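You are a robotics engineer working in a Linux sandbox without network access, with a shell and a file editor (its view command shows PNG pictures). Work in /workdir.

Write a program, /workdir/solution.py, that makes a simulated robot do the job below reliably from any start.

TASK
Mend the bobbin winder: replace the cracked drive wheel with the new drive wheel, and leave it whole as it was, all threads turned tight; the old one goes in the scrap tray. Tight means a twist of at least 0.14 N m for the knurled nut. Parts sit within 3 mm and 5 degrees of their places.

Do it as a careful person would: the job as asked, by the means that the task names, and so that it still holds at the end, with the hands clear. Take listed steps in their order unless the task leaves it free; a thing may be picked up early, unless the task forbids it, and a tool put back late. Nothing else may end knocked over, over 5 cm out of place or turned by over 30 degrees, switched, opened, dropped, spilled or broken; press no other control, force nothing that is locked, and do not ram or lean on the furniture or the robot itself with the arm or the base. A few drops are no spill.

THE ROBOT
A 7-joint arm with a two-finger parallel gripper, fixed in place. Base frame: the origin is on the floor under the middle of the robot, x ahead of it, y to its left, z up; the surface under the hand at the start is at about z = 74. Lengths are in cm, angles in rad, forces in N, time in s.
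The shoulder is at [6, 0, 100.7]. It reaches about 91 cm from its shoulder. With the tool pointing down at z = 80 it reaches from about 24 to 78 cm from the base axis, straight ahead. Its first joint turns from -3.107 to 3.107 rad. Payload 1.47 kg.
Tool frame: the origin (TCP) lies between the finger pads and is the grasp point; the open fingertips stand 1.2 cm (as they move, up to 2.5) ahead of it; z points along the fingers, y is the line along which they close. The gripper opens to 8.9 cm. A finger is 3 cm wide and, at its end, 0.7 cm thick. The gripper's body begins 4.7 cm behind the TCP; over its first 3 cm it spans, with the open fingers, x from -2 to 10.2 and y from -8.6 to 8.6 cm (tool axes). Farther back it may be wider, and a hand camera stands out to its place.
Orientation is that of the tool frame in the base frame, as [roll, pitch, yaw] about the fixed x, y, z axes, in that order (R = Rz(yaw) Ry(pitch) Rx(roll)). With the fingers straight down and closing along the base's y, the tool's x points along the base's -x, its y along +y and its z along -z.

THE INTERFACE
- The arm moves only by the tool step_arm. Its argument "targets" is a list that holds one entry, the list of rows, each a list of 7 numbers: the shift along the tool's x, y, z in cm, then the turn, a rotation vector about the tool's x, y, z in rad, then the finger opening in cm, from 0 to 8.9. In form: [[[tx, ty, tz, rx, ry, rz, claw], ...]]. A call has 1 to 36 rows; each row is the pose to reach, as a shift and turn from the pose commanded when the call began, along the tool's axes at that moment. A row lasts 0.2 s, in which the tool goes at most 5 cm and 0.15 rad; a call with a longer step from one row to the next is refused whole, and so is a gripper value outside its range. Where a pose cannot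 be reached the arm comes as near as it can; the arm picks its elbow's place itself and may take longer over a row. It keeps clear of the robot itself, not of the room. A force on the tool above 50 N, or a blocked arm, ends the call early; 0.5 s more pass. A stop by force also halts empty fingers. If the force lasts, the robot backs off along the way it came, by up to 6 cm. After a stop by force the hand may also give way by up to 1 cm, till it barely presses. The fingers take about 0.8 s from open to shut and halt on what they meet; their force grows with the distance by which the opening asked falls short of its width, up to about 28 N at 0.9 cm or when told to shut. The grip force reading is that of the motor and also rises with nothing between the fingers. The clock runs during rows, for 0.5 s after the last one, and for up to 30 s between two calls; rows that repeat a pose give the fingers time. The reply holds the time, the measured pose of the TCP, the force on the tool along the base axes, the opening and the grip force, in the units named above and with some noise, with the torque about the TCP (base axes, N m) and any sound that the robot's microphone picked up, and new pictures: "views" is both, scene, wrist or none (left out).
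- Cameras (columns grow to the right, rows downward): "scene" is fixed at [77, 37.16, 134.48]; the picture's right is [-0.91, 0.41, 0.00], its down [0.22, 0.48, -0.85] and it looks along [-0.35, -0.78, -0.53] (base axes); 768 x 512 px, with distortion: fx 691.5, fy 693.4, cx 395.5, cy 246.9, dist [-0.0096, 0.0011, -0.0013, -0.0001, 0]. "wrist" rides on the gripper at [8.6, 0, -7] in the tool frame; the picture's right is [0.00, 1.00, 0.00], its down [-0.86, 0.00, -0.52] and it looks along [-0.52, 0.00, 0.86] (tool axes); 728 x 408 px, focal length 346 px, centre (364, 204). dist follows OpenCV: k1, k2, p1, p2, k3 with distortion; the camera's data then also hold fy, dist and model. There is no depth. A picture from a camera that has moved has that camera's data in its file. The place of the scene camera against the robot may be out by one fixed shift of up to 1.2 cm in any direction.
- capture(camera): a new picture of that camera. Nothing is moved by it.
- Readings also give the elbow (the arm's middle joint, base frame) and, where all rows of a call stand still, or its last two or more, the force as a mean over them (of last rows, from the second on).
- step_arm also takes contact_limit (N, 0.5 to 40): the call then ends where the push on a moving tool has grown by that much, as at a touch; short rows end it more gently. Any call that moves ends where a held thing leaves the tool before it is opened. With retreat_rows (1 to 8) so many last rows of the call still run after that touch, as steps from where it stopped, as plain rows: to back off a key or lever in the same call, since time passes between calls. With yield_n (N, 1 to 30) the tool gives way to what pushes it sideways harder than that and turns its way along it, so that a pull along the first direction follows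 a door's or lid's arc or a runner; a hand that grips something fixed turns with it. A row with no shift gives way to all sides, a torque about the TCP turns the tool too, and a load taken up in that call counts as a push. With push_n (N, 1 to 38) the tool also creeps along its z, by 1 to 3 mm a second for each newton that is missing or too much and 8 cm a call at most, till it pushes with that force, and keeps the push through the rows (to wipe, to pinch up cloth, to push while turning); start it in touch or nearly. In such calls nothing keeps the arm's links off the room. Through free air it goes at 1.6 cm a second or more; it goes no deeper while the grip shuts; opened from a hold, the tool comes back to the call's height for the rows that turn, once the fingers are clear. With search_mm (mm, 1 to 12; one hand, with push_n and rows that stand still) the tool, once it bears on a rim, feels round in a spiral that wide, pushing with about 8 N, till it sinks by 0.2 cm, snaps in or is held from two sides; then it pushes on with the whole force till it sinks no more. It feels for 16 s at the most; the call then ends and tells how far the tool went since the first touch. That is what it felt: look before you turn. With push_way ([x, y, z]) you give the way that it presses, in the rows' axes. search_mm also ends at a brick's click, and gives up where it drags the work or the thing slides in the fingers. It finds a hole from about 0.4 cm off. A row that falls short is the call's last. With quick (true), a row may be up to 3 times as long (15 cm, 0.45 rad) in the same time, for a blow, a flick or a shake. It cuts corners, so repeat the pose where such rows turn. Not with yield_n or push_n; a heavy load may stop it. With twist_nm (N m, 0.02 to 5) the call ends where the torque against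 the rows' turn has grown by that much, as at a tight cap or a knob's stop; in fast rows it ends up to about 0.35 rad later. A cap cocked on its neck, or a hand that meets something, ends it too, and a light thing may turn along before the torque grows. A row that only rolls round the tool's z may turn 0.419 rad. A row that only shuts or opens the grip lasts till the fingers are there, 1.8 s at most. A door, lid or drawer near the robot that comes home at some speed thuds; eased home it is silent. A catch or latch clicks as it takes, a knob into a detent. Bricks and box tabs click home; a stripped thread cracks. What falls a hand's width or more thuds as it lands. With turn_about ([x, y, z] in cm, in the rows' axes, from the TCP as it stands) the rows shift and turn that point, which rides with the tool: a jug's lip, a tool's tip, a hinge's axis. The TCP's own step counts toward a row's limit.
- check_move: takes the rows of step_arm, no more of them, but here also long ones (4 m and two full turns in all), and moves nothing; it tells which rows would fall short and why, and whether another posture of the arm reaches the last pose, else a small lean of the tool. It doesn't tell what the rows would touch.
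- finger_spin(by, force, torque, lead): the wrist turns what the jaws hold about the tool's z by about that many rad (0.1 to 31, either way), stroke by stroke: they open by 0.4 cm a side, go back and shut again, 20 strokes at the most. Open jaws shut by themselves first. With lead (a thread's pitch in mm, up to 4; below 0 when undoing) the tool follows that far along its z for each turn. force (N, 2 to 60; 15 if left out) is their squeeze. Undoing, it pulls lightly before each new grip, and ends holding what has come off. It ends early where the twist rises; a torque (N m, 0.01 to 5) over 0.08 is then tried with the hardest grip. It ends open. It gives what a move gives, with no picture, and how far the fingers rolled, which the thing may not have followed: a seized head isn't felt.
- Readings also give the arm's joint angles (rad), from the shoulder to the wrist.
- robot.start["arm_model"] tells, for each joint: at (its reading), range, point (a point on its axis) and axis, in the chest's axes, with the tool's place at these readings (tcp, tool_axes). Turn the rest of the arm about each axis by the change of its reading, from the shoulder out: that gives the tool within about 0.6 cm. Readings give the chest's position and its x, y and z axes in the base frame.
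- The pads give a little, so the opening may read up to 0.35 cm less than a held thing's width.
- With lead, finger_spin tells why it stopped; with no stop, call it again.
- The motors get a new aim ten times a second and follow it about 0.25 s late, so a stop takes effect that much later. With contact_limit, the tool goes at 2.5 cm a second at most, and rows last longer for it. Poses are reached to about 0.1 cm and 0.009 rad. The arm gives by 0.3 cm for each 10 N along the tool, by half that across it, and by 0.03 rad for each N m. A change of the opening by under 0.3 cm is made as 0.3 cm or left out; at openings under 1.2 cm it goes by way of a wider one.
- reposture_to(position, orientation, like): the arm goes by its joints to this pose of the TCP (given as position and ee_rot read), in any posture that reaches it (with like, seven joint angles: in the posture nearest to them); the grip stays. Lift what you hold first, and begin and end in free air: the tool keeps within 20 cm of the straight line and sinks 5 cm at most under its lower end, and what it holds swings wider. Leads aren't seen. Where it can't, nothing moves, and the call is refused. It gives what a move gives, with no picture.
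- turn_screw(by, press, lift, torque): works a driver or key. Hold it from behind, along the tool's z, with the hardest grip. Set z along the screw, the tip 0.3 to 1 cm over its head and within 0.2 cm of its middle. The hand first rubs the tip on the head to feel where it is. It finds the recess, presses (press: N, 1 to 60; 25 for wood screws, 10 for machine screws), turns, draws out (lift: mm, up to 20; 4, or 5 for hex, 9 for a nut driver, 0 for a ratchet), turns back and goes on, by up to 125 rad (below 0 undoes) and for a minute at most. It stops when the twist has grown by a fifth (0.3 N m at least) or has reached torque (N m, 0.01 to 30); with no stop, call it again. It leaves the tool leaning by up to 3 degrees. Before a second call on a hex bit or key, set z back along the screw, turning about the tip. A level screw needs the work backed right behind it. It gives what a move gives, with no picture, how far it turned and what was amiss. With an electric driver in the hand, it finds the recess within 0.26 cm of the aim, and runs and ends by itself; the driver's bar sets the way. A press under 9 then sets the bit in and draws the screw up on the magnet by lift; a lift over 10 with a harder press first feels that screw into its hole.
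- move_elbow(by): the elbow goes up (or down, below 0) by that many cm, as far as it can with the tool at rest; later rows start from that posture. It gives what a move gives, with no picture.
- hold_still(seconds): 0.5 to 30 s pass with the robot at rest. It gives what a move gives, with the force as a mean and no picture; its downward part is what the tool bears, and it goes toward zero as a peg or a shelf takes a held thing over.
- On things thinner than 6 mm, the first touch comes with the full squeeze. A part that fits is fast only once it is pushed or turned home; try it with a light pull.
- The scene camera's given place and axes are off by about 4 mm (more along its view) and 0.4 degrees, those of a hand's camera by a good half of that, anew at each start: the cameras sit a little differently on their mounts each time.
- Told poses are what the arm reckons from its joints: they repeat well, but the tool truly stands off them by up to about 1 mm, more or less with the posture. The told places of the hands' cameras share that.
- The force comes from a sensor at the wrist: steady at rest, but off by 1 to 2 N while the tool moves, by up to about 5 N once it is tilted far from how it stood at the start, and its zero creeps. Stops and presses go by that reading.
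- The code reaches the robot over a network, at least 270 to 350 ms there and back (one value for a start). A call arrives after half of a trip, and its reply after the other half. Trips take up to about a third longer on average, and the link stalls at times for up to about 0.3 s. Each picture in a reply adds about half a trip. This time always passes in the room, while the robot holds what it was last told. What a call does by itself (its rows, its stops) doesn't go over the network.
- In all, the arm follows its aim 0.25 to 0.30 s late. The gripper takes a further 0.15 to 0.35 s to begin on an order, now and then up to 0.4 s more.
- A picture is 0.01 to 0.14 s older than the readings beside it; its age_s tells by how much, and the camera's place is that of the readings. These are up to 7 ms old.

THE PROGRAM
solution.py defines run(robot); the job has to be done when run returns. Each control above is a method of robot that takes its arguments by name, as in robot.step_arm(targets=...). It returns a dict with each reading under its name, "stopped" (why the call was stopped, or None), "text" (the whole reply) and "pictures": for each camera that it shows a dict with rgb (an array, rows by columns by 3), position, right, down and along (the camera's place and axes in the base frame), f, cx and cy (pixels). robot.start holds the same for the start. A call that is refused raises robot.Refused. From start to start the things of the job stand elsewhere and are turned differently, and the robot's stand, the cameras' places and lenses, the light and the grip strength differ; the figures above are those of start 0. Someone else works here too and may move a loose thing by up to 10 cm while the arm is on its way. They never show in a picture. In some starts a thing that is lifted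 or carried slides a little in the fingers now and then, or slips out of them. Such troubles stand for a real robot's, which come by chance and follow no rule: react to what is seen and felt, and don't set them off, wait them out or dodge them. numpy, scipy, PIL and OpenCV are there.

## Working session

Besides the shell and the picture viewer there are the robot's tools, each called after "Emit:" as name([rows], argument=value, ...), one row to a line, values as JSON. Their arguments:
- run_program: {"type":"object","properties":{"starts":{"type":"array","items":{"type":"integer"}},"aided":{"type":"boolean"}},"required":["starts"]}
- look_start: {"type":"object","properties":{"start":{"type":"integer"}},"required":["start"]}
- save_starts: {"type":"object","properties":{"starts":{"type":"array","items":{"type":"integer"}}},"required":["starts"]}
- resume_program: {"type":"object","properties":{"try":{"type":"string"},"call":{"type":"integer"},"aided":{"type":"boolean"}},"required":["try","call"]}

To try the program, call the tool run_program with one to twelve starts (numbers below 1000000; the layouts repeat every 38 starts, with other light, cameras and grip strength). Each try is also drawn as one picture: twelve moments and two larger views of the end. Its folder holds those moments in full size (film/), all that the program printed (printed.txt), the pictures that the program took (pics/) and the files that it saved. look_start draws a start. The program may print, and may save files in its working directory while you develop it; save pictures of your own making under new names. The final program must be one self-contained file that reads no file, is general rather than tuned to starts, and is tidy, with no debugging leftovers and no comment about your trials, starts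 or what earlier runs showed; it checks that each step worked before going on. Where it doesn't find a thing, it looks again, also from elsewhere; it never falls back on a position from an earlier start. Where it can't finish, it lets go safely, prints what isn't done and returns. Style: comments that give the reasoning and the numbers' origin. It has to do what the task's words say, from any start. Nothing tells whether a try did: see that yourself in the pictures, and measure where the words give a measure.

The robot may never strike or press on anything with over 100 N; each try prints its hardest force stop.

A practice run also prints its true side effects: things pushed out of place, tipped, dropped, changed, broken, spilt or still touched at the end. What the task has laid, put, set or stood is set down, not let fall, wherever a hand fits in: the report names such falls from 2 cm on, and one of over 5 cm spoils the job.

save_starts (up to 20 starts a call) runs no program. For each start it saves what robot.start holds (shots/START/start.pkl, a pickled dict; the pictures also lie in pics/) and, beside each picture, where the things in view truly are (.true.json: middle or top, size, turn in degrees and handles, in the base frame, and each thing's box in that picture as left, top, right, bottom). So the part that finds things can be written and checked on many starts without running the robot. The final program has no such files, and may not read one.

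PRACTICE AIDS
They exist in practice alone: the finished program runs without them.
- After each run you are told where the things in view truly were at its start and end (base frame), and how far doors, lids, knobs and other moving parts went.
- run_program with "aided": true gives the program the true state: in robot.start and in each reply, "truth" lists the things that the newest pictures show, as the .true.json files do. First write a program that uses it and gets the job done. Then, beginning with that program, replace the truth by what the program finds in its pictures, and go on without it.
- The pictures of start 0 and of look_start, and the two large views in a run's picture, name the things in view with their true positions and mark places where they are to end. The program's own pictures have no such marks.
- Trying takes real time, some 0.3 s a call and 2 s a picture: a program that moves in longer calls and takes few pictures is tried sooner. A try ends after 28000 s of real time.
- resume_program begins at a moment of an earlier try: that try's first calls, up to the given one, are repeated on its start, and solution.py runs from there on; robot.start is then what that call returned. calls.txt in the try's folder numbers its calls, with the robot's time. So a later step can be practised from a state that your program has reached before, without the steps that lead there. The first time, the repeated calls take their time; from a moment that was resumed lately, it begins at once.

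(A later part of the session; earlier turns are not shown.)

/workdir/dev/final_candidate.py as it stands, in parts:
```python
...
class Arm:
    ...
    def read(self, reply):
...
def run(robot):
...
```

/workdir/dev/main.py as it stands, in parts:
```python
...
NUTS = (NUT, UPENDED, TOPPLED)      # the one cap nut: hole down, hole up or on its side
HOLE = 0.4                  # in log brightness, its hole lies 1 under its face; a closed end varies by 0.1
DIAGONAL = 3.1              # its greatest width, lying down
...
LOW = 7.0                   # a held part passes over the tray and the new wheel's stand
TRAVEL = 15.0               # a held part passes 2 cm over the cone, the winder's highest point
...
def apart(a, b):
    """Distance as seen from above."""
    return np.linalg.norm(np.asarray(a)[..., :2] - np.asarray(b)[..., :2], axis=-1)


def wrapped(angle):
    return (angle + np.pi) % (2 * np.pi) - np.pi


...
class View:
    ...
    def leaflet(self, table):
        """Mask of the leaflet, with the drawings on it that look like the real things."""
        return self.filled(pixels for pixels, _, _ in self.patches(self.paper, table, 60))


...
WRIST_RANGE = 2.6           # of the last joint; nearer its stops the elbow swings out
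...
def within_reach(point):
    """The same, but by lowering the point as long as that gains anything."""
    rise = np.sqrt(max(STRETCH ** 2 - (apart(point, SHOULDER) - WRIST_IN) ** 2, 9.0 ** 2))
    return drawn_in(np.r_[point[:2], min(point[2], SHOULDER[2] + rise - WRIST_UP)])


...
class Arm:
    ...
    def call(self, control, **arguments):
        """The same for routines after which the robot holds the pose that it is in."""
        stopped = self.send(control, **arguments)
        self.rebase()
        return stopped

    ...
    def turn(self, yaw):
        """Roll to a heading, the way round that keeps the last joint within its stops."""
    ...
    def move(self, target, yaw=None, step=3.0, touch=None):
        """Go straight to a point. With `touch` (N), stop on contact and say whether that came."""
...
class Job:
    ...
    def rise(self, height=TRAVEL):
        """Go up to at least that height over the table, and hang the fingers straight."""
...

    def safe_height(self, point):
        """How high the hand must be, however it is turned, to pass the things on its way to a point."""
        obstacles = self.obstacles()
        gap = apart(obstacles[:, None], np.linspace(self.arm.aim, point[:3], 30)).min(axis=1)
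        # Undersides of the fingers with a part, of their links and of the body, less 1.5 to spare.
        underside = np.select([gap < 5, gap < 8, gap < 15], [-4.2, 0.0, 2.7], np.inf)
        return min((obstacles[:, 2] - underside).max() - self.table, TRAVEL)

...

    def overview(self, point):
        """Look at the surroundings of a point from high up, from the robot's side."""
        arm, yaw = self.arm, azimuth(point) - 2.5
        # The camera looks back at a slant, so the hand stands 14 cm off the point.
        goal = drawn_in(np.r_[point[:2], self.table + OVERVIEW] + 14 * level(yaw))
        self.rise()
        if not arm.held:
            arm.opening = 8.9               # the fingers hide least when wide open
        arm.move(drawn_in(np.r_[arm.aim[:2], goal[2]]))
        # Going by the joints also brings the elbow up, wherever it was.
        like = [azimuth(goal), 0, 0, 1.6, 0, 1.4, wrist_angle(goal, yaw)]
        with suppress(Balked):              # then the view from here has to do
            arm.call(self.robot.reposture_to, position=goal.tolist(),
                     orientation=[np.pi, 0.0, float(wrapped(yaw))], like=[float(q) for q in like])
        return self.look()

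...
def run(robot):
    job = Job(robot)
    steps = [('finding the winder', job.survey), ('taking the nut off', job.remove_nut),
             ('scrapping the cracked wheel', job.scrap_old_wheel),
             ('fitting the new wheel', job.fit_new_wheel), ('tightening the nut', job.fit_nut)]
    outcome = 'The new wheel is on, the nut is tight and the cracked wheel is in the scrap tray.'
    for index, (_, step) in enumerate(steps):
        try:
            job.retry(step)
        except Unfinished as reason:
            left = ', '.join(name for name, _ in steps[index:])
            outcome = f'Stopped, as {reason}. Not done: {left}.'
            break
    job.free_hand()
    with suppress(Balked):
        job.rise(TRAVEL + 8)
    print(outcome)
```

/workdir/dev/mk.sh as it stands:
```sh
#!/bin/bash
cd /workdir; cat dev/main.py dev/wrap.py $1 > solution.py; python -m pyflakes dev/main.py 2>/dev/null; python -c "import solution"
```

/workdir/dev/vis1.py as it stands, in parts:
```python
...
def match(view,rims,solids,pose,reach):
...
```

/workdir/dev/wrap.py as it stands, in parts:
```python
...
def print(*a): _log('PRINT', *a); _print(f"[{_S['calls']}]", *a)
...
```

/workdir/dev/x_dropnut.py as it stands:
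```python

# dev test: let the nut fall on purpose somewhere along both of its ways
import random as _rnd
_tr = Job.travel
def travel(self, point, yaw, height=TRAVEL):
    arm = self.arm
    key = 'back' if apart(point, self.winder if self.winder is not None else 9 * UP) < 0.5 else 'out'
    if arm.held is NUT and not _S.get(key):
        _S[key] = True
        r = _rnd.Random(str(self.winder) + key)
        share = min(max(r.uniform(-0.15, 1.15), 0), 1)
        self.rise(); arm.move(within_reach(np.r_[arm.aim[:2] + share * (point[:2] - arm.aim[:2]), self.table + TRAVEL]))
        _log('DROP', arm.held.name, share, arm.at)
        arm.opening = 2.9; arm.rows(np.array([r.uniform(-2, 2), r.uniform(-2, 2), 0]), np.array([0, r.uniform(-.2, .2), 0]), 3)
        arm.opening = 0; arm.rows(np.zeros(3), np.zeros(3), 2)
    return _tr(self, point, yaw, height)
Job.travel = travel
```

```bash
cd /workdir && sed -n 44,64p runs/028_start226/calls.txt; ls runs/028_start226/pics runs/028_start226/film; ls runs/029_start236/pics | tr '\n' ' '; python - <<'E'
import glob
from PIL import Image
import numpy as np
fs=sorted(glob.glob('/workdir/runs/028_start226/pics/*wrist.png'))[-6:]
a=[np.array(Image.open(f).convert('RGB').resize((546,306))) for f in fs]
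Image.fromarray(np.vstack([np.hstack(a[:3]),np.hstack(a[3:])])).save('/tmp/a.png')
E
```

```text
44 212.4 s step_arm
45 214.7 s step_arm
46 216.0 s step_arm
47 218.3 s step_arm
48 220.2 s step_arm
49 221.4 s step_arm
50 223.7 s step_arm
51 230.2 s reposture_to
52 230.6 s capture
53 232.1 s step_arm
54 233.9 s reposture_to
55 234.3 s capture
56 235.8 s step_arm
57 237.7 s reposture_to
58 238.0 s capture
59 239.4 s step_arm
60 241.2 s reposture_to
61 241.5 s capture
62 244.2 s step_arm
63 246.1 s reposture_to
64 246.5 s capture
runs/028_start226/film:
00_0s.png
01_0s.png
02_14s.png
03_20s.png
04_27s.png
05_42s.png
06_48s.png
07_124s.png
08_195s.png
09_211s.png
10_236s.png
11_247s.png

runs/028_start226/pics:
000_scene.json
000_scene.png
000_wrist.json
000_wrist.png
001_scene.json
001_scene.png
004_wrist.json
004_wrist.png
009_wrist.json
009_wrist.png
013_wrist.json
013_wrist.png
016_wrist.json
016_wrist.png
020_wrist.json
020_wrist.png
031_wrist.json
031_wrist.png
064_wrist.json
064_wrist.png
067_wrist.json
067_wrist.png
071_wrist.json
071_wrist.png
074_wrist.json
074_wrist.png
077_wrist.json
077_wrist.png
000_scene.json 000_scene.png 000_wrist.json 000_wrist.png 001_scene.json 001_scene.png 004_wrist.json 004_wrist.png 010_wrist.json 010_wrist.png 013_wrist.json 013_wrist.png 019_wrist.json 019_wrist.png 026_wrist.json 026_wrist.png 039_wrist.json 039_wrist.png 073_wrist.json 073_wrist.png 076_wrist.json 076_wrist.png 080_wrist.json 080_wrist.png 083_wrist.json 083_wrist.png 094_wrist.json 094_wrist.png 104_wrist.json 104_wrist.png 107_wrist.json 107_wrist.png 112_wrist.json 112_wrist.png 114_wrist.json 114_wrist.png 123_wrist.json 123_wrist.png 125_wrist.json 125_wrist.png 127_wrist.json 127_wrist.png 130_wrist.json 130_wrist.png 136_wrist.json 136_wrist.png 139_wrist.json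 139_wrist.png 144_wrist.json 144_wrist.png 146_wrist.json 146_wrist.png 154_wrist.json 154_wrist.png 157_wrist.json 157_wrist.png 159_wrist.json 159_wrist.png 161_wrist.json 161_wrist.png 163_wrist.json 163_wrist.png 
```

View /workdir/runs/028_start226/film.png

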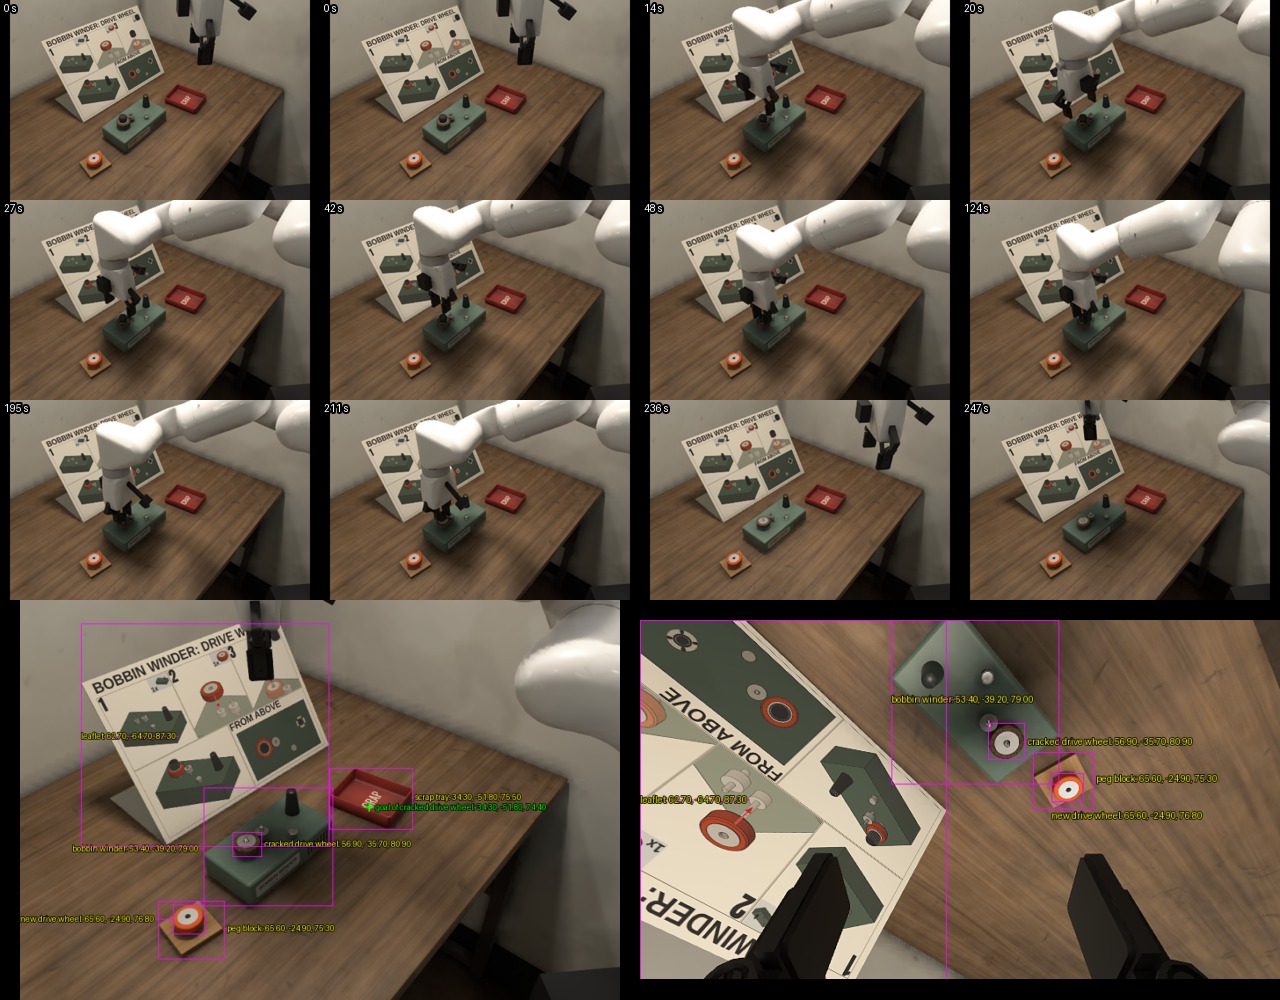

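View /workdir/runs/029_start236/film.png

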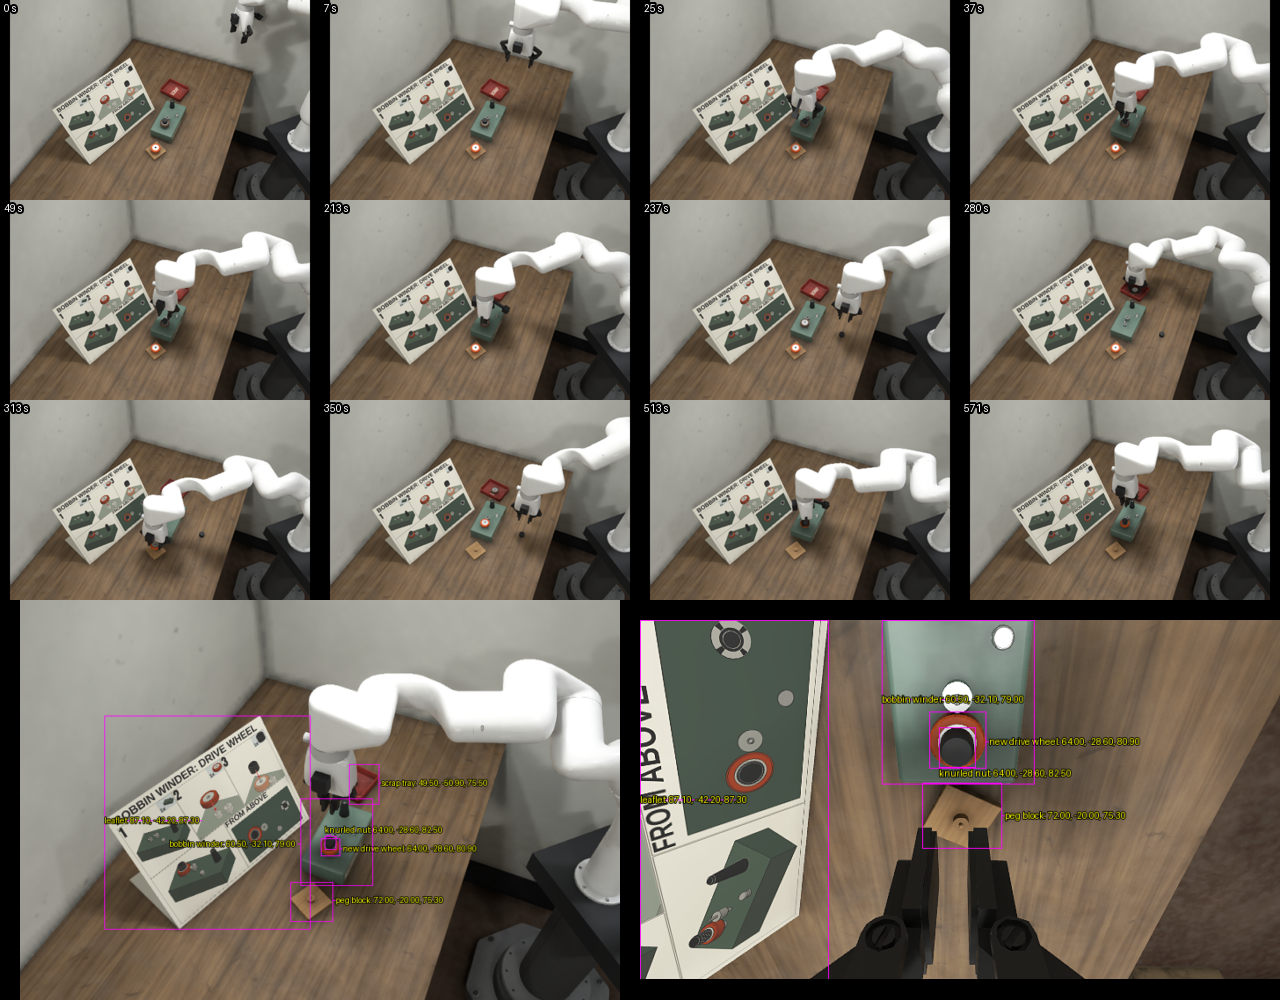

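```bash
cd /workdir && cat > dev/t13.py <<'E'
import glob,re,os,numpy as np
np.set_printoptions(precision=1,suppress=True)
for f in sorted(glob.glob('runs/0[12]*/log.txt')):
    L=open(f).read().split('\n'); run=f.split('/')[1]
    if run[:3] in('019','021','027'): continue
    J={}
    jf=f.replace('log','joints')
    if not os.path.exists(jf): continue
    for l in open(jf):
        m=re.match(r'(\d+) \w+ \[([^\]]*)\]',l); J[int(m[1])]=np.array(eval(m[2]))
    for i,l in enumerate(L):
        if 'nut slipped out' not in l: continue
        c=int(l.split()[0]); ctx=' '.join(L[max(0,i-3):i]); delib='DROP' in ctx
        at=J[c]; prev=J[max(k for k in J if k<c)]
        stale=None; end=None
        for l2 in L[i+1:i+60]:
            m=re.search(r'find = (\w+) +true \[([^\]]*)\] tilt (\d+)',l2)
            if m and m[1] in('knurled','toppled','upended'): end=np.array(m[2].split(),float); tilt=m[3]; break
            if 'not to be seen' in l2: break
        row=re.search(r'row (\d+)',ctx)
        d=None if end is None else (end-at)[:2]
        print(run,c,'DELIB' if delib else 'real ',f'z {at[2]:.1f} move',at-prev,'row',row and row[1],'LOST' if d is None else f'went {d} |{np.linalg.norm(d):.1f}| tilt {tilt}')
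E
python dev/t13.py > /tmp/slips.txt; grep real /tmp/slips.txt; echo; grep DELIB /tmp/slips.txt | grep -o "|[0-9.]*|\|LOST" | tr -d '|' | sort -n | tr '\n' ' '
```

```text
014_start109 53 real  z 88.9 move [-11.9   9.6  -0.1] row 6 LOST
015_start47 136 real  z 89.1 move [ 0.  -0.1  9.6] row 4 LOST
017_start109 71 real  z 89.0 move [0. 0. 0.] row 7 LOST
017_start114 103 real  z 89.0 move [ 0.  -0.1 -0. ] row 10 LOST
017_start117 125 real  z 86.6 move [-0.   0.1 -2.5] row 1 LOST
018_start114 54 real  z 84.4 move [-0.  -0.1 -4.7] row 2 went [3.1 4.1] |5.2| tilt 180
018_start119 136 real  z 89.0 move [ 1.6 -2.2 -0.1] row 1 went [-0.1 -0.4] |0.4| tilt 0
018_start120 103 real  z 88.2 move [-0.   0.   8.7] row 4 went [ 7.5 -6.5] |9.9| tilt 90
018_start121 99 real  z 89.0 move [ 0.  -0.  -0.1] row 9 went [ 6.1 -7.3] |9.5| tilt 90
020_start110 48 real  z 89.2 move [-4.8 12.7 -0. ] row 5 went [-7.8  8. ] |11.2| tilt 90
020_start110 178 real  z 80.3 move [-0.1  0.1  0.6] row 1 went [ 0.2 -0.6] |0.7| tilt 90
020_start133 161 real  z 89.1 move [ 0.  0. -0.] row 3 went [21.9  1.2] |21.9| tilt 90
020_start133 234 real  z 79.1 move [0.1 0.  2.4] row 7 went [-0.2 -0.1] |0.2| tilt 0
020_start135 264 real  z 89.0 move [ 0.  -0.  -0.1] row 6 went [ -0.9 -16.8] |16.8| tilt 180
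020_start135 316 real  z 84.7 move [-0.  -0.  -4.2] row 2 went [-3.3 -4.6] |5.6| tilt 90
020_start136 131 real  z 89.0 move [ 0. -0. -0.] row 7 went [0.9 2.5] |2.7| tilt 90
020_start136 187 real  z 78.3 move [0. 0. 0.] row 1 went [-5.6 -3.4] |6.5| tilt 180
020_start136 214 real  z 89.0 move [ 0. -0. -0.] row 9 went [ 7.5 -8.9] |11.7| tilt 90
020_start138 194 real  z 79.4 move [0.  0.  2.8] row 7 went [-0.9  1.7] |1.9| tilt 90
020_start138 308 real  z 89.0 move [ 0.1 -0.   0. ] row 9 LOST
020_start138 310 real  z 97.0 move [-0.  0.  8.] row None LOST
020_start139 161 real  z 89.1 move [ 0.1  0.1 -0.1] row 5 went [ 8.2 15.5] |17.5| tilt 90
020_start141 130 real  z 89.1 move [0.1 0.1 0. ] row 10 went [ 2.7 11.4] |11.7| tilt 180
020_start141 156 real  z 89.1 move [ 0.   0.  -0.1] row 7 LOST
022_start136 182 real  z 88.9 move [ 12.6 -16.2  -0.2] row 8 went [-11.7 -12.5] |17.1| tilt 90
022_start136 1206 real  z 78.9 move [ 0.1 -0.2 -2. ] row 1 went [0.6 0.3] |0.7| tilt 90
022_start138 192 real  z 81.3 move [-0.  0.  0.] row 1 went [ 1.5 -2.4] |2.9| tilt 90
022_start138 240 real  z 88.2 move [-0.   0.   8.6] row 4 went [ 0.6 -2.7] |2.8| tilt 90
022_start141 49 real  z 88.9 move [-12.9   7.4  -0.1] row 5 went [-4.6  9.2] |10.3| tilt 90
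022_start144 238 real  z 81.1 move [ 0. -0.  0.] row 1 went [-0.7  0.8] |1.0| tilt 90
022_start144 263 real  z 81.1 move [0. 0. 0.] row 3 went [8.1 3.6] |8.9| tilt 90
022_start144 317 real  z 81.1 move [-0.   0.  -0.1] row 3 went [1.  8.8] |8.9| tilt 180
023_start136 166 real  z 81.0 move [0.1 0.  0. ] row 9 went [1.4 6.5] |6.7| tilt 0
023_start141 166 real  z 81.0 move [0. 0. 0.] row 7 went [2.  7.9] |8.1| tilt 90
023_start151 46 real  z 88.9 move [-17.    5.9  -0.1] row 7 went [7.9 0.9] |7.9| tilt 90
023_start151 203 real  z 89.0 move [ 13.1 -11.9  -0. ] row 6 went [-8.7  4.4] |9.8| tilt 90
023_start151 230 real  z 81.1 move [0.8 0.1 0. ] row 1 went [4.5 4.8] |6.6| tilt 180
023_start151 275 real  z 81.0 move [-0.1 -0.1  0. ] row 3 went [2.3 5.3] |5.8| tilt 0
023_start153 161 real  z 81.1 move [-0.1 -0.1  0. ] row 1 went [ 0.5 -2.1] |2.2| tilt 90

LOST 0.4 0.6 0.7 0.7 0.8 0.8 0.8 0.9 1.1 1.2 1.3 1.6 1.9 2.1 2.4 2.4 2.5 2.6 2.6 3.4 3.7 3.9 4.1 4.1 4.3 4.5 4.6 4.8 5.2 5.5 5.6 5.9 7.2 7.4 7.6 8.0 8.1 8.5 8.9 8.9 9.1 9.1 9.7 10.8 14.4 15.9 16.9 18.0 18.2 18.2 19.2 19.6 19.8 19.9 21.1 23.4 23.7 
```

```bash
cd /workdir && cp dev/main.py dev/main_v7.py && python - <<'E'
s=open('dev/main.py').read()
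def rep(a,b):
    global s
    assert s.count(a)==1,(s.count(a),a)
    s=s.replace(a,b)
old=s[s.index("    def safe_height(self"):s.index("    def overview(self")]
rep(old,'''    def safe_height(self, start, end):
        """How high the hand must be, however it is turned, to pass the things along a way."""
        obstacles = self.obstacles()
        gap = apart(obstacles[:, None], np.linspace(start, end, 30)).min(axis=1)
        # Undersides of the fingers with a part, of their links and of the body, less 1.5 to spare.
        underside = np.select([gap < 5, gap < 8, gap < 15], [-4.2, 0.0, 2.7], np.inf)
        return np.clip((obstacles[:, 2] - underside).max() - self.table, LOW, TRAVEL)

    def travel(self, point, yaw, height=TRAVEL):
        """Go to a height over a point, passing above everything but the leaflet."""
        arm = self.arm
        goal = within_reach(np.r_[point[:2], self.table + height])
        # A part is carried no higher than each half of the way needs: the less far
        # it can fall, the less far it bounces.
        by_halves = arm.held and apart(arm.aim, goal) > 10
        midway = (arm.aim + goal) / 2 if by_halves else arm.aim
        last_leg = max(height, self.safe_height(midway, goal))
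        self.rise(self.safe_height(arm.aim, midway) if by_halves else last_leg)
        # The camera swings out as the hand turns: do that at the end farther from the
        # leaflet. But travelling with the last joint at its stop would twist the whole arm.
        here, there = (apart(self.leaflet, p).min(initial=99) for p in (arm.aim, goal))
        if here >= there or abs(arm.joints[6]) > WRIST_RANGE + 0.2:
            arm.turn(yaw)
        if abs(arm.joints[2]) > 0.6:        # the upper arm has rolled and let the elbow down
            arm.call(self.robot.move_elbow, by=10.0)
        if by_halves:
            for z in (arm.aim[2], self.table + last_leg):
                arm.move(within_reach(np.r_[midway[:2], z]))
        arm.move(within_reach(np.r_[goal[:2], max(arm.aim[2], goal[2])]))
        arm.turn(yaw)
        if arm.aim[2] > goal[2] + 0.01 or abs(wrapped(arm.yaw - yaw)) > 1e-3:
            arm.move(goal, yaw)

''')
rep("('taking the nut off', job.remove_nut)","('setting the nut aside', job.remove_nut)")
rep("HOLE = 0.4                  # in log brightness, its hole lies 1 under its face; a closed end varies by 0.1",
    "HOLE = 0.4                  # log brightness: its hole lies 1 under its face, a closed end 0.1 at most")
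open('dev/main.py','w').write(s)
E
dev/mk.sh && echo ok
```

```text
ok
```

Emit:
run_program(starts=[226,214,227,247,224,151,136,141], aided=true)

```text
start 226: the program ran to its end; ended at 557 s after 161 calls; force stops 0; side effects: none; picture: runs/030_start226/film.png
truly, at the start (base frame, cm): new drive wheel middle [65.6, -24.9, 76.8], turned -54.0 degrees; knurled nut middle [56.9, -35.7, 82.5], turned -135.0 degrees; cracked drive wheel middle [56.9, -35.7, 80.9], turned -135.0 degrees; winder scrap top [34.3, -51.8, 74.4], turned -127.0 degrees; bobbin winder middle [53.4, -39.2, 79.0], turned -135.0 degrees; scrap tray middle [34.3, -51.8, 75.5], turned -127.0 degrees
truly, at the end (base frame, cm): new drive wheel middle [56.9, -35.7, 80.9], turned -54.0 degrees; knurled nut middle [56.9, -35.7, 82.5], turned -61.0 degrees; cracked drive wheel middle [34.4, -52.0, 75.1], turned -139.0 degrees; winder scrap top [34.3, -51.8, 74.4], turned -127.0 degrees; bobbin winder middle [53.4, -39.2, 79.0], turned -135.0 degrees; peg block middle [65.6, -24.9, 75.3], turned -144.0 degrees; leaflet middle [62.7, -64.7, 87.3], turned -138.0 degrees; scrap tray middle [34.3, -51.8, 75.5], turned -127.0 degrees
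[161] The new wheel is on, the nut is tight and the cracked wheel is in the scrap tray.

start 214: the program ran to its end; ended at 561 s after 168 calls; force stops 0; side effects: none; picture: runs/030_start214/film.png
truly, at the start (base frame, cm): new drive wheel middle [56.7, -29.1, 76.8], turned -38.0 degrees; knurled nut middle [46.3, -39.2, 82.5], turned -135.0 degrees; cracked drive wheel middle [46.3, -39.2, 80.9], turned -135.0 degrees; winder scrap top [30.1, -57.2, 74.4], turned -139.0 degrees; scrap tray middle [30.1, -57.2, 75.5], turned -139.0 degrees; bobbin winder middle [42.8, -42.8, 79.0], turned -135.0 degrees
truly, at the end (base frame, cm): new drive wheel middle [46.3, -39.3, 80.9], turned -37.0 degrees; knurled nut middle [46.4, -39.2, 82.5], turned 30.0 degrees; cracked drive wheel middle [30.0, -57.2, 75.1], turned -135.0 degrees; winder scrap top [30.1, -57.2, 74.4], turned -139.0 degrees; bobbin winder middle [42.8, -42.8, 79.0], turned -135.0 degrees; peg block middle [56.8, -29.1, 75.3], turned -128.0 degrees; scrap tray middle [30.1, -57.2, 75.5], turned -139.0 degrees; leaflet middle [56.0, -70.4, 87.3], turned -116.0 degrees
[168] The new wheel is on, the nut is tight and the cracked wheel is in the scrap tray.

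start 227: the program ran to its end; ended at 559 s after 161 calls; force stops 0; side effects: none; picture: runs/030_start227/film.png
truly, at the start (base frame, cm): new drive wheel middle [44.0, -23.0, 76.8], turned -34.0 degrees; knurled nut middle [49.9, -35.7, 82.5], turned -135.0 degrees; cracked drive wheel middle [49.9, -35.7, 80.9], turned -135.0 degrees; peg block middle [44.0, -23.0, 75.3], turned -124.0 degrees
truly, at the end (base frame, cm): new drive wheel middle [49.9, -35.7, 80.9], turned -34.0 degrees; knurled nut middle [49.9, -35.7, 82.5], turned -89.0 degrees; cracked drive wheel middle [27.2, -50.7, 75.1], turned -141.0 degrees; winder scrap top [27.2, -50.6, 74.4], turned -139.0 degrees; bobbin winder middle [46.3, -39.2, 79.0], turned -135.0 degrees; peg block middle [43.9, -23.0, 75.3], turned -124.0 degrees; leaflet middle [67.4, -62.1, 87.3], turned -123.0 degrees; scrap tray middle [27.2, -50.6, 75.5], turned -139.0 degrees
[161] The new wheel is on, the nut is tight and the cracked wheel is in the scrap tray.

start 247: the program ran to its end; ended at 545 s after 158 calls; force stops 0; side effects: none; picture: runs/030_start247/film.png
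truly, at the start (base frame, cm): new drive wheel middle [59.4, -6.9, 76.8], turned -26.0 degrees; knurled nut middle [60.5, -25.1, 82.5], turned -135.0 degrees; cracked drive wheel middle [60.5, -25.1, 80.9], turned -135.0 degrees; winder scrap top [40.2, -38.4, 74.4], turned -159.0 degrees; scrap tray middle [40.2, -38.4, 75.5], turned -159.0 degrees
truly, at the end (base frame, cm): new drive wheel middle [60.4, -25.0, 80.9], turned -29.0 degrees; knurled nut middle [60.4, -25.0, 82.5], turned -26.0 degrees; cracked drive wheel middle [40.1, -38.5, 75.1], turned -139.0 degrees; winder scrap top [40.2, -38.4, 74.4], turned -159.0 degrees; bobbin winder middle [56.9, -28.6, 79.0], turned -135.0 degrees; peg block middle [59.3, -6.8, 75.3], turned -116.0 degrees; scrap tray middle [40.2, -38.4, 75.5], turned -159.0 degrees; leaflet middle [79.1, -49.5, 87.3], turned -135.0 degrees
[158] The new wheel is on, the nut is tight and the cracked wheel is in the scrap tray.

start 224: the program ran to its end; ended at 563 s after 174 calls; force stops 0; side effects: none; picture: runs/030_start224/film.png
truly, at the start (base frame, cm): new drive wheel middle [72.0, -27.3, 76.8], turned -29.0 degrees; knurled nut middle [60.5, -32.1, 82.5], turned -135.0 degrees; cracked drive wheel middle [60.5, -32.1, 80.9], turned -135.0 degrees; winder scrap top [42.6, -48.4, 74.4], turned -152.0 degrees
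truly, at the end (base frame, cm): new drive wheel middle [60.4, -32.1, 80.9], turned 136.0 degrees; knurled nut middle [60.4, -32.1, 82.5], turned -51.0 degrees; cracked drive wheel middle [42.6, -48.5, 75.1], turned -135.0 degrees; winder scrap top [42.6, -48.4, 74.4], turned -152.0 degrees; bobbin winder middle [56.9, -35.6, 79.0], turned -135.0 degrees; peg block middle [72.0, -27.3, 75.3], turned -119.0 degrees; leaflet middle [73.9, -57.4, 87.3], turned -114.0 degrees; scrap tray middle [42.6, -48.4, 75.5], turned -152.0 degrees
[174] The new wheel is on, the nut is tight and the cracked wheel is in the scrap tray.

start 151: the program ran to its end; ended at 563 s after 159 calls; force stops 0; side effects: none; picture: runs/030_start151/film.png
truly, at the start (base frame, cm): new drive wheel middle [44.0, -23.0, 76.8], turned -34.0 degrees; knurled nut middle [49.9, -35.7, 82.5], turned -135.0 degrees; cracked drive wheel middle [49.9, -35.7, 80.9], turned -135.0 degrees; winder scrap top [27.2, -50.6, 74.4], turned -139.0 degrees; peg block middle [44.0, -23.0, 75.3], turned -124.0 degrees; bobbin winder middle [46.3, -39.2, 79.0], turned -135.0 degrees
truly, at the end (base frame, cm): new drive wheel middle [49.9, -35.7, 80.9], turned -33.0 degrees; knurled nut middle [49.8, -35.7, 82.5], turned -87.0 degrees; cracked drive wheel middle [27.1, -50.7, 75.1], turned -128.0 degrees; winder scrap top [27.2, -50.6, 74.4], turned -139.0 degrees; bobbin winder middle [46.3, -39.2, 79.0], turned -135.0 degrees; peg block middle [43.9, -23.0, 75.3], turned -124.0 degrees; leaflet middle [67.4, -62.1, 87.3], turned -123.0 degrees; scrap tray middle [27.2, -50.6, 75.5], turned -139.0 degrees
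[159] The new wheel is on, the nut is tight and the cracked wheel is in the scrap tray.

start 136: the program ran to its end; ended at 689 s after 245 calls; force stops 0; side effects: none; picture: runs/030_start136/film.png
truly, at the start (base frame, cm): new drive wheel middle [54.2, -20.8, 76.8], turned -27.0 degrees; knurled nut middle [49.9, -35.7, 82.5], turned -135.0 degrees; cracked drive wheel middle [49.9, -35.7, 80.9], turned -135.0 degrees; winder scrap top [30.6, -52.1, 74.4], turned -146.0 degrees; peg block middle [54.2, -20.8, 75.3], turned -117.0 degrees; bobbin winder middle [46.3, -39.2, 79.0], turned -135.0 degrees
truly, at the end (base frame, cm): new drive wheel middle [49.8, -35.7, 80.9], turned -28.0 degrees; knurled nut middle [49.8, -35.7, 82.5], turned -176.0 degrees; cracked drive wheel middle [30.6, -52.2, 75.1], turned -135.0 degrees; winder scrap top [30.6, -52.1, 74.4], turned -146.0 degrees; bobbin winder middle [46.3, -39.2, 79.0], turned -135.0 degrees; peg block middle [54.2, -20.9, 75.3], turned -117.0 degrees; leaflet middle [56.2, -64.1, 87.3], turned -122.0 degrees; scrap tray middle [30.6, -52.1, 75.5], turned -146.0 degrees
[143] Setback: the knurled nut slipped out of the fingers.
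[245] The new wheel is on, the nut is tight and the cracked wheel is in the scrap tray.

start 141: the program ran to its end; ended at 550 s after 173 calls; force stops 0; side effects: none; picture: runs/030_start141/film.png
truly, at the start (base frame, cm): new drive wheel middle [51.2, -24.6, 76.8], turned -46.0 degrees; knurled nut middle [53.4, -39.2, 82.5], turned -135.0 degrees; cracked drive wheel middle [53.4, -39.2, 80.9], turned -135.0 degrees; winder scrap top [35.5, -52.8, 74.4], turned -130.0 degrees; peg block middle [51.2, -24.6, 75.3], turned -136.0 degrees; bobbin winder middle [49.9, -42.8, 79.0], turned -135.0 degrees
truly, at the end (base frame, cm): new drive wheel middle [53.4, -39.2, 80.9], turned -46.0 degrees; knurled nut middle [53.4, -39.2, 82.5], turned -63.0 degrees; cracked drive wheel middle [35.5, -53.0, 75.1], turned -138.0 degrees; winder scrap top [35.5, -52.8, 74.4], turned -130.0 degrees; bobbin winder middle [49.9, -42.7, 79.0], turned -135.0 degrees; peg block middle [51.2, -24.6, 75.3], turned -136.0 degrees; scrap tray middle [35.5, -52.8, 75.5], turned -130.0 degrees; leaflet middle [58.3, -69.9, 87.3], turned -118.0 degrees
[173] The new wheel is on, the nut is tight and the cracked wheel is in the scrap tray.
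```

```bash
cd /workdir && grep -c MOVED runs/030*/log.txt | tr '\n' ' '; echo; for r in 226 227 224; do echo "== $r"; grep -n "park\|line_up\|set_down\|hover" runs/030_start$r/log.txt | cut -c1-60 | tr '\n' ';'; echo; python - <<E
import re
L=open('/workdir/runs/030_start$r/log.txt').read().split('\n')
J={int(l.split()[0]):l for l in open('/workdir/runs/030_start$r/joints.txt')}
for l in L:
    if re.search(r' (park|line_up|hover_over_tray)\b',l):
        c=int(l.split()[0]); print(l.split()[2:4],' -> '.join(re.search(r'\[.*?\] yaw \d+',J[k])[0] for k in range(c,c+7) if k in J))
E
done; dev/mk.sh dev/x_dropnut.py
```

```text
runs/030_start136/log.txt:0 runs/030_start141/log.txt:0 runs/030_start151/log.txt:0 runs/030_start214/log.txt:0 runs/030_start224/log.txt:0 runs/030_start226/log.txt:0 runs/030_start227/log.txt:0 runs/030_start247/log.txt:0 
== 226
31: 44  215.2   park;33: 49  222.0     set_down 74.08;50: 71  259.3   hover_over_tray;53: 77  268.8   set_down 74.48;70: 98  310.9   line_up BARE;77:105  318.2   line_up = [ 56.96 -35.69  83.42];100:129  358.9   line_up WITH_WHEEL;111:140  371.5   line_up = [ 56.96 -35.64  83.41];
['park'] [56.97, -35.7, 88.44] yaw 135 -> [56.99, -35.73, 88.44] yaw 105 -> [50.03, -30.01, 88.39] yaw 105 -> [50.11, -29.98, 83.31] yaw 105 -> [43.12, -24.29, 83.3] yaw 105 -> [43.22, -24.21, 81.03] yaw 105 -> [43.21, -24.24, 78.33] yaw 105
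['hover_over_tray'] [56.95, -35.65, 85.76] yaw 225 -> [56.95, -35.72, 88.21] yaw 225 -> [45.74, -43.56, 88.27] yaw 225 -> [45.74, -43.62, 92.05] yaw 225 -> [34.61, -51.55, 92.13] yaw 225 -> [34.51, -51.93, 92.12] yaw 225
['line_up', 'BARE'] [65.61, -24.89, 81.61] yaw 225 -> [65.6, -24.86, 83.17] yaw 225 -> [61.3, -30.24, 83.24] yaw 225 -> [61.31, -30.28, 89.16] yaw 225 -> [56.96, -35.64, 89.07] yaw 225 -> [57.07, -35.64, 86.09] yaw 225
['line_up', '='] [57.04, -35.65, 85.02] yaw 225 -> [56.94, -35.63, 82.92] yaw 225 -> [56.94, -35.63, 82.92] yaw 225 -> [56.96, -35.65, 90.07] yaw 225
['line_up', 'WITH_WHEEL'] [43.35, -24.09, 79.65] yaw 225 -> [43.33, -24.03, 83.32] yaw 225 -> [50.13, -29.94, 83.25] yaw 225 -> [50.09, -29.89, 89.08] yaw 225 -> [56.94, -35.77, 89.13] yaw 225 -> [57.04, -35.54, 86.13] yaw 225
['line_up', '='] [57.02, -35.62, 85.11] yaw 225 -> [57.01, -35.62, 85.11] yaw 225 -> [56.9, -35.73, 85.11] yaw 225 -> [56.95, -35.69, 84.81] yaw 165 -> [56.95, -35.7, 84.81] yaw 165
== 227
31: 44  219.2   park;33: 49  226.3     set_down 74.03;50: 71  264.1   hover_over_tray;53: 77  272.1   set_down 74.43;70:101  316.7   line_up BARE;77:108  324.2   line_up = [ 49.86 -35.64  83.4 ];97:130  364.0   line_up WITH_WHEEL;104:137  371.4   line_up = [ 49.84 -35.68  83.37];
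['park'] [49.82, -35.69, 88.38] yaw 125 -> [41.36, -32.76, 88.36] yaw 125 -> [41.41, -32.81, 84.95] yaw 125 -> [32.87, -29.93, 84.98] yaw 125 -> [32.93, -29.93, 84.93] yaw 90 -> [32.93, -29.89, 81.05] yaw 90 -> [32.9, -29.87, 78.33] yaw 90
['hover_over_tray'] [49.86, -35.69, 85.7] yaw 225 -> [49.82, -35.63, 88.19] yaw 225 -> [38.48, -43.22, 88.23] yaw 225 -> [38.52, -43.22, 92.0] yaw 225 -> [27.21, -50.83, 92.02] yaw 225 -> [27.23, -50.7, 91.96] yaw 225
['line_up', 'BARE'] [43.96, -22.95, 81.56] yaw 225 -> [44.01, -22.93, 83.16] yaw 225 -> [46.93, -29.26, 83.22] yaw 225 -> [46.87, -29.21, 89.09] yaw 225 -> [49.87, -35.65, 89.0] yaw 225 -> [49.95, -35.55, 86.04] yaw 225
['line_up', '='] [49.92, -35.61, 82.81] yaw 225 -> [49.92, -35.62, 82.81] yaw 225 -> [49.9, -35.56, 89.98] yaw 225 -> [49.87, -35.68, 90.06] yaw 225 -> [49.84, -35.65, 90.03] yaw 225
['line_up', 'WITH_WHEEL'] [33.11, -29.79, 79.62] yaw 225 -> [33.11, -29.71, 84.98] yaw 225 -> [41.44, -32.71, 84.93] yaw 225 -> [41.46, -32.64, 89.06] yaw 225 -> [49.84, -35.64, 89.09] yaw 225 -> [49.99, -35.53, 86.31] yaw 225
['line_up', '='] [49.99, -35.55, 85.03] yaw 225 -> [49.99, -35.56, 85.03] yaw 225 -> [49.85, -35.72, 85.15] yaw 225 -> [49.76, -35.69, 84.85] yaw 164 -> [49.76, -35.69, 84.85] yaw 164
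== 224
32: 48  215.6   park;34: 54  223.4     set_down 74.08;51: 76  260.2   hover_over_tray;54: 82  268.0   set_down 74.48;72:109  315.8   line_up BARE;81:119  327.5   line_up = [ 60.55 -32.21  83.38];104:142  370.3   line_up WITH_WHEEL;115:153  381.0   line_up = [ 60.51 -32.08  83.44];
['park'] [60.46, -32.12, 88.45] yaw 135 -> [60.41, -32.14, 89.07] yaw 135 -> [52.57, -27.6, 89.1] yaw 135 -> [52.66, -27.65, 83.45] yaw 135 -> [44.72, -23.14, 83.37] yaw 135 -> [44.76, -23.05, 83.44] yaw 105 -> [44.72, -23.12, 81.18] yaw 105
['hover_over_tray'] [60.55, -32.14, 85.77] yaw 225 -> [60.5, -32.14, 89.04] yaw 225 -> [51.42, -40.07, 89.09] yaw 225 -> [51.45, -40.18, 92.12] yaw 225 -> [42.36, -48.08, 92.04] yaw 225 -> [42.61, -48.46, 92.07] yaw 225
['line_up', 'BARE'] [72.1, -27.27, 81.73] yaw 60 -> [72.05, -27.29, 84.93] yaw 60 -> [66.35, -29.66, 84.98] yaw 60 -> [66.38, -29.69, 89.15] yaw 60 -> [60.58, -32.15, 89.21] yaw 60 -> [60.59, -32.19, 89.15] yaw 225
['line_up', '='] [60.53, -32.17, 85.05] yaw 225 -> [60.44, -32.08, 82.96] yaw 225 -> [60.43, -32.06, 82.96] yaw 225 -> [60.38, -32.05, 90.1] yaw 225
['line_up', 'WITH_WHEEL'] [44.81, -22.98, 79.7] yaw 225 -> [44.88, -22.97, 83.34] yaw 225 -> [52.72, -27.58, 83.32] yaw 225 -> [52.68, -27.52, 89.1] yaw 225 -> [60.54, -32.15, 89.13] yaw 225 -> [60.59, -31.99, 86.3] yaw 225
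['line_up', '='] [60.51, -31.98, 85.14] yaw 225 -> [60.51, -31.98, 85.14] yaw 225 -> [60.51, -32.09, 85.11] yaw 225 -> [60.37, -32.09, 84.84] yaw 155 -> [60.37, -32.09, 84.84] yaw 155
```

Emit:
run_program(starts=[154,155,156,157,158,159,160,161], aided=true)

```text
start 154: the program ran to its end; ended at 845 s after 336 calls; force stops 0; side effects: none; picture: runs/031_start154/film.png
truly, at the start (base frame, cm): new drive wheel middle [51.7, -18.2, 76.8], turned -50.0 degrees; knurled nut middle [53.4, -32.2, 82.5], turned -135.0 degrees; cracked drive wheel middle [53.4, -32.2, 80.9], turned -135.0 degrees; winder scrap top [35.4, -53.2, 74.4], turned -141.0 degrees; scrap tray middle [35.4, -53.2, 75.5], turned -141.0 degrees; bobbin winder middle [49.9, -35.7, 79.0], turned -135.0 degrees
truly, at the end (base frame, cm): new drive wheel middle [53.4, -32.2, 80.9], turned -50.0 degrees; knurled nut middle [53.4, -32.1, 82.5], turned -162.0 degrees; cracked drive wheel middle [35.4, -53.3, 75.1], turned -131.0 degrees; winder scrap top [35.4, -53.2, 74.4], turned -141.0 degrees; bobbin winder middle [49.9, -35.7, 79.0], turned -135.0 degrees; leaflet middle [67.8, -45.3, 87.3], turned -136.0 degrees; peg block middle [51.7, -18.2, 75.3], turned -140.0 degrees; scrap tray middle [35.4, -53.2, 75.5], turned -141.0 degrees
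[51] Setback: the knurled nut slipped out of the fingers.
[231] Setback: the knurled nut slipped out of the fingers.
[336] The new wheel is on, the nut is tight and the cracked wheel is in the scrap tray.

start 155: the program ran to its end; ended at 721 s after 253 calls; force stops 0; side effects: none; picture: runs/031_start155/film.png
truly, at the start (base frame, cm): new drive wheel middle [60.2, -20.1, 76.8], turned -78.0 degrees; knurled nut middle [49.9, -28.6, 82.5], turned -135.0 degrees; cracked drive wheel middle [49.9, -28.6, 80.9], turned -135.0 degrees; winder scrap top [32.2, -45.9, 74.4], turned -157.0 degrees; peg block middle [60.2, -20.1, 75.3], turned -168.0 degrees
truly, at the end (base frame, cm): new drive wheel middle [49.9, -28.5, 80.9], turned -78.0 degrees; knurled nut middle [49.9, -28.6, 82.5], turned 26.0 degrees; cracked drive wheel middle [32.2, -45.9, 75.1], turned -135.0 degrees; winder scrap top [32.2, -45.9, 74.4], turned -157.0 degrees; bobbin winder middle [46.3, -32.1, 79.0], turned -135.0 degrees; peg block middle [60.1, -20.1, 75.3], turned -168.0 degrees; leaflet middle [60.6, -55.9, 87.3], turned -150.0 degrees; scrap tray middle [32.2, -45.9, 75.5], turned -157.0 degrees
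[49] Setback: the knurled nut slipped out of the fingers.
[127] Setback: the place is out of reach.
[202] Setback: the knurled nut slipped out of the fingers.
[253] The new wheel is on, the nut is tight and the cracked wheel is in the scrap tray.

start 156: the program ran to its end; ended at 743 s after 269 calls; force stops 0; side effects: none; picture: runs/031_start156/film.png
truly, at the start (base frame, cm): new drive wheel middle [45.5, -15.5, 76.8], turned -70.0 degrees; knurled nut middle [53.4, -25.1, 82.5], turned -135.0 degrees; cracked drive wheel middle [53.4, -25.1, 80.9], turned -135.0 degrees; winder scrap top [41.5, -49.0, 74.4], turned -105.0 degrees; scrap tray middle [41.5, -49.0, 75.5], turned -105.0 degrees
truly, at the end (base frame, cm): new drive wheel middle [53.4, -25.1, 80.9], turned -70.0 degrees; knurled nut middle [53.4, -25.1, 82.5], turned 8.0 degrees; cracked drive wheel middle [41.4, -49.0, 75.1], turned -135.0 degrees; winder scrap top [41.5, -49.0, 74.4], turned -105.0 degrees; bobbin winder middle [49.9, -28.6, 79.0], turned -135.0 degrees; peg block middle [45.4, -15.5, 75.3], turned -160.0 degrees; leaflet middle [73.3, -36.3, 87.3], turned -138.0 degrees; scrap tray middle [41.5, -49.0, 75.5], turned -105.0 degrees
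[54] Setback: the knurled nut slipped out of the fingers.
[186] Setback: the knurled nut slipped out of the fingers.
[269] The new wheel is on, the nut is tight and the cracked wheel is in the scrap tray.

start 157: the program ran to its end; ended at 814 s after 299 calls; force stops 0; side effects: none; picture: runs/031_start157/film.png
truly, at the start (base frame, cm): new drive wheel middle [51.4, -27.4, 76.8], turned -48.0 degrees; knurled nut middle [49.9, -42.8, 82.5], turned -135.0 degrees; cracked drive wheel middle [49.9, -42.8, 80.9], turned -135.0 degrees; winder scrap top [30.0, -61.5, 74.4], turned -124.0 degrees; peg block middle [51.4, -27.4, 75.3], turned -138.0 degrees
truly, at the end (base frame, cm): new drive wheel middle [49.8, -42.7, 80.9], turned -48.0 degrees; knurled nut middle [49.9, -42.7, 82.5], turned -16.0 degrees; cracked drive wheel middle [30.0, -61.6, 75.1], turned -135.0 degrees; winder scrap top [30.0, -61.5, 74.4], turned -124.0 degrees; bobbin winder middle [46.3, -46.3, 79.0], turned -135.0 degrees; leaflet middle [59.8, -62.3, 87.3], turned -130.0 degrees; peg block middle [51.4, -27.4, 75.3], turned -138.0 degrees; scrap tray middle [30.0, -61.5, 75.5], turned -124.0 degrees
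[53] Setback: the knurled nut slipped out of the fingers.
[170] Setback: the knurled nut slipped out of the fingers.
[299] The new wheel is on, the nut is tight and the cracked wheel is in the scrap tray.

start 158: the program ran to its end; ended at 636 s after 197 calls; force stops 0; side effects: none; picture: runs/031_start158/film.png
truly, at the start (base frame, cm): new drive wheel middle [62.5, -11.7, 76.8], turned -43.0 degrees; knurled nut middle [56.9, -28.6, 82.5], turned -135.0 degrees; cracked drive wheel middle [56.9, -28.6, 80.9], turned -135.0 degrees; winder scrap top [39.3, -49.6, 74.4], turned -129.0 degrees; peg block middle [62.5, -11.7, 75.3], turned -133.0 degrees
truly, at the end (base frame, cm): new drive wheel middle [56.9, -28.6, 80.9], turned -38.0 degrees; knurled nut middle [56.9, -28.6, 82.5], turned -114.0 degrees; cracked drive wheel middle [39.3, -49.5, 75.1], turned -135.0 degrees; winder scrap top [39.3, -49.6, 74.4], turned -129.0 degrees; bobbin winder middle [53.4, -32.1, 79.0], turned -135.0 degrees; peg block middle [62.6, -11.8, 75.3], turned -133.0 degrees; leaflet middle [73.2, -53.8, 87.3], turned -133.0 degrees; scrap tray middle [39.3, -49.6, 75.5], turned -129.0 degrees
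[47] Setback: the knurled nut slipped out of the fingers.
[126] Setback: the knurled nut is not where it was.
[147] Setback: the knurled nut slipped out of the fingers.
[197] The new wheel is on, the nut is tight and the cracked wheel is in the scrap tray.

start 159: the program ran to its end; ended at 800 s after 319 calls; force stops 0; side effects: none; picture: runs/031_start159/film.png
truly, at the start (base frame, cm): new drive wheel middle [58.5, -20.0, 76.8], turned -9.0 degrees; knurled nut middle [49.9, -28.6, 82.5], turned -135.0 degrees; cracked drive wheel middle [49.9, -28.6, 80.9], turned -135.0 degrees; winder scrap top [34.6, -49.1, 74.4], turned -138.0 degrees; scrap tray middle [34.6, -49.1, 75.5], turned -138.0 degrees
truly, at the end (base frame, cm): new drive wheel middle [49.8, -28.5, 80.9], turned -9.0 degrees; knurled nut middle [49.8, -28.6, 82.5], turned 125.0 degrees; cracked drive wheel middle [34.6, -49.2, 75.1], turned -128.0 degrees; winder scrap top [34.6, -49.1, 74.4], turned -138.0 degrees; bobbin winder middle [46.3, -32.1, 79.0], turned -135.0 degrees; peg block middle [58.5, -20.0, 75.3], turned -99.0 degrees; scrap tray middle [34.6, -49.1, 75.5], turned -138.0 degrees; leaflet middle [56.6, -61.4, 87.3], turned -129.0 degrees
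[49] Setback: the knurled nut slipped out of the fingers.
[187] Setback: the knurled nut slipped out of the fingers.
[262] Setback: the knurled nut is not where it was.
[319] The new wheel is on, the nut is tight and the cracked wheel is in the scrap tray.

start 160: the program ran to its end; ended at 685 s after 238 calls; force stops 0; side effects: none; picture: runs/031_start160/film.png
truly, at the start (base frame, cm): new drive wheel middle [71.9, -20.0, 76.8], turned -72.0 degrees; knurled nut middle [64.0, -28.6, 82.5], turned -135.0 degrees; cracked drive wheel middle [64.0, -28.6, 80.9], turned -135.0 degrees; winder scrap top [49.5, -50.9, 74.4], turned -146.0 degrees
truly, at the end (base frame, cm): new drive wheel middle [63.9, -28.7, 80.9], turned -72.0 degrees; knurled nut middle [64.0, -28.7, 82.5], turned 101.0 degrees; cracked drive wheel middle [49.5, -50.9, 75.1], turned -135.0 degrees; winder scrap top [49.5, -50.9, 74.4], turned -146.0 degrees; bobbin winder middle [60.4, -32.2, 79.0], turned -135.0 degrees; peg block middle [71.9, -20.0, 75.3], turned -162.0 degrees; leaflet middle [87.0, -42.2, 87.3], turned -153.0 degrees; scrap tray middle [49.5, -50.9, 75.5], turned -146.0 degrees
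[52] Setback: the knurled nut slipped out of the fingers.
[163] Setback: the knurled nut is not where it was.
[183] Setback: the knurled nut slipped out of the fingers.
[238] The new wheel is on, the nut is tight and the cracked wheel is in the scrap tray.

start 161: the program ran to its end; ended at 755 s after 271 calls; force stops 0; side effects: none; picture: runs/031_start161/film.png
truly, at the start (base frame, cm): new drive wheel middle [52.5, -31.4, 76.8], turned -51.0 degrees; knurled nut middle [60.5, -39.2, 82.5], turned -135.0 degrees; cracked drive wheel middle [60.5, -39.2, 80.9], turned -135.0 degrees; winder scrap top [42.6, -58.1, 74.4], turned -137.0 degrees; peg block middle [52.5, -31.4, 75.3], turned -141.0 degrees; bobbin winder middle [56.9, -42.8, 79.0], turned -135.0 degrees; scrap tray middle [42.6, -58.1, 75.5], turned -137.0 degrees
truly, at the end (base frame, cm): new drive wheel middle [60.4, -39.2, 80.9], turned -56.0 degrees; knurled nut middle [60.5, -39.2, 82.5], turned -100.0 degrees; cracked drive wheel middle [42.5, -58.1, 75.1], turned -135.0 degrees; winder scrap top [42.7, -58.1, 74.4], turned -137.0 degrees; bobbin winder middle [56.9, -42.8, 79.0], turned -135.0 degrees; peg block middle [52.3, -31.4, 75.3], turned -140.0 degrees; scrap tray middle [42.7, -58.1, 75.5], turned -137.0 degrees; leaflet middle [67.8, -69.9, 87.3], turned -156.0 degrees
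[52] Setback: the knurled nut slipped out of the fingers.
[165] Setback: the knurled nut slipped out of the fingers.
[271] The new wheel is on, the nut is tight and the cracked wheel is in the scrap tray.
```

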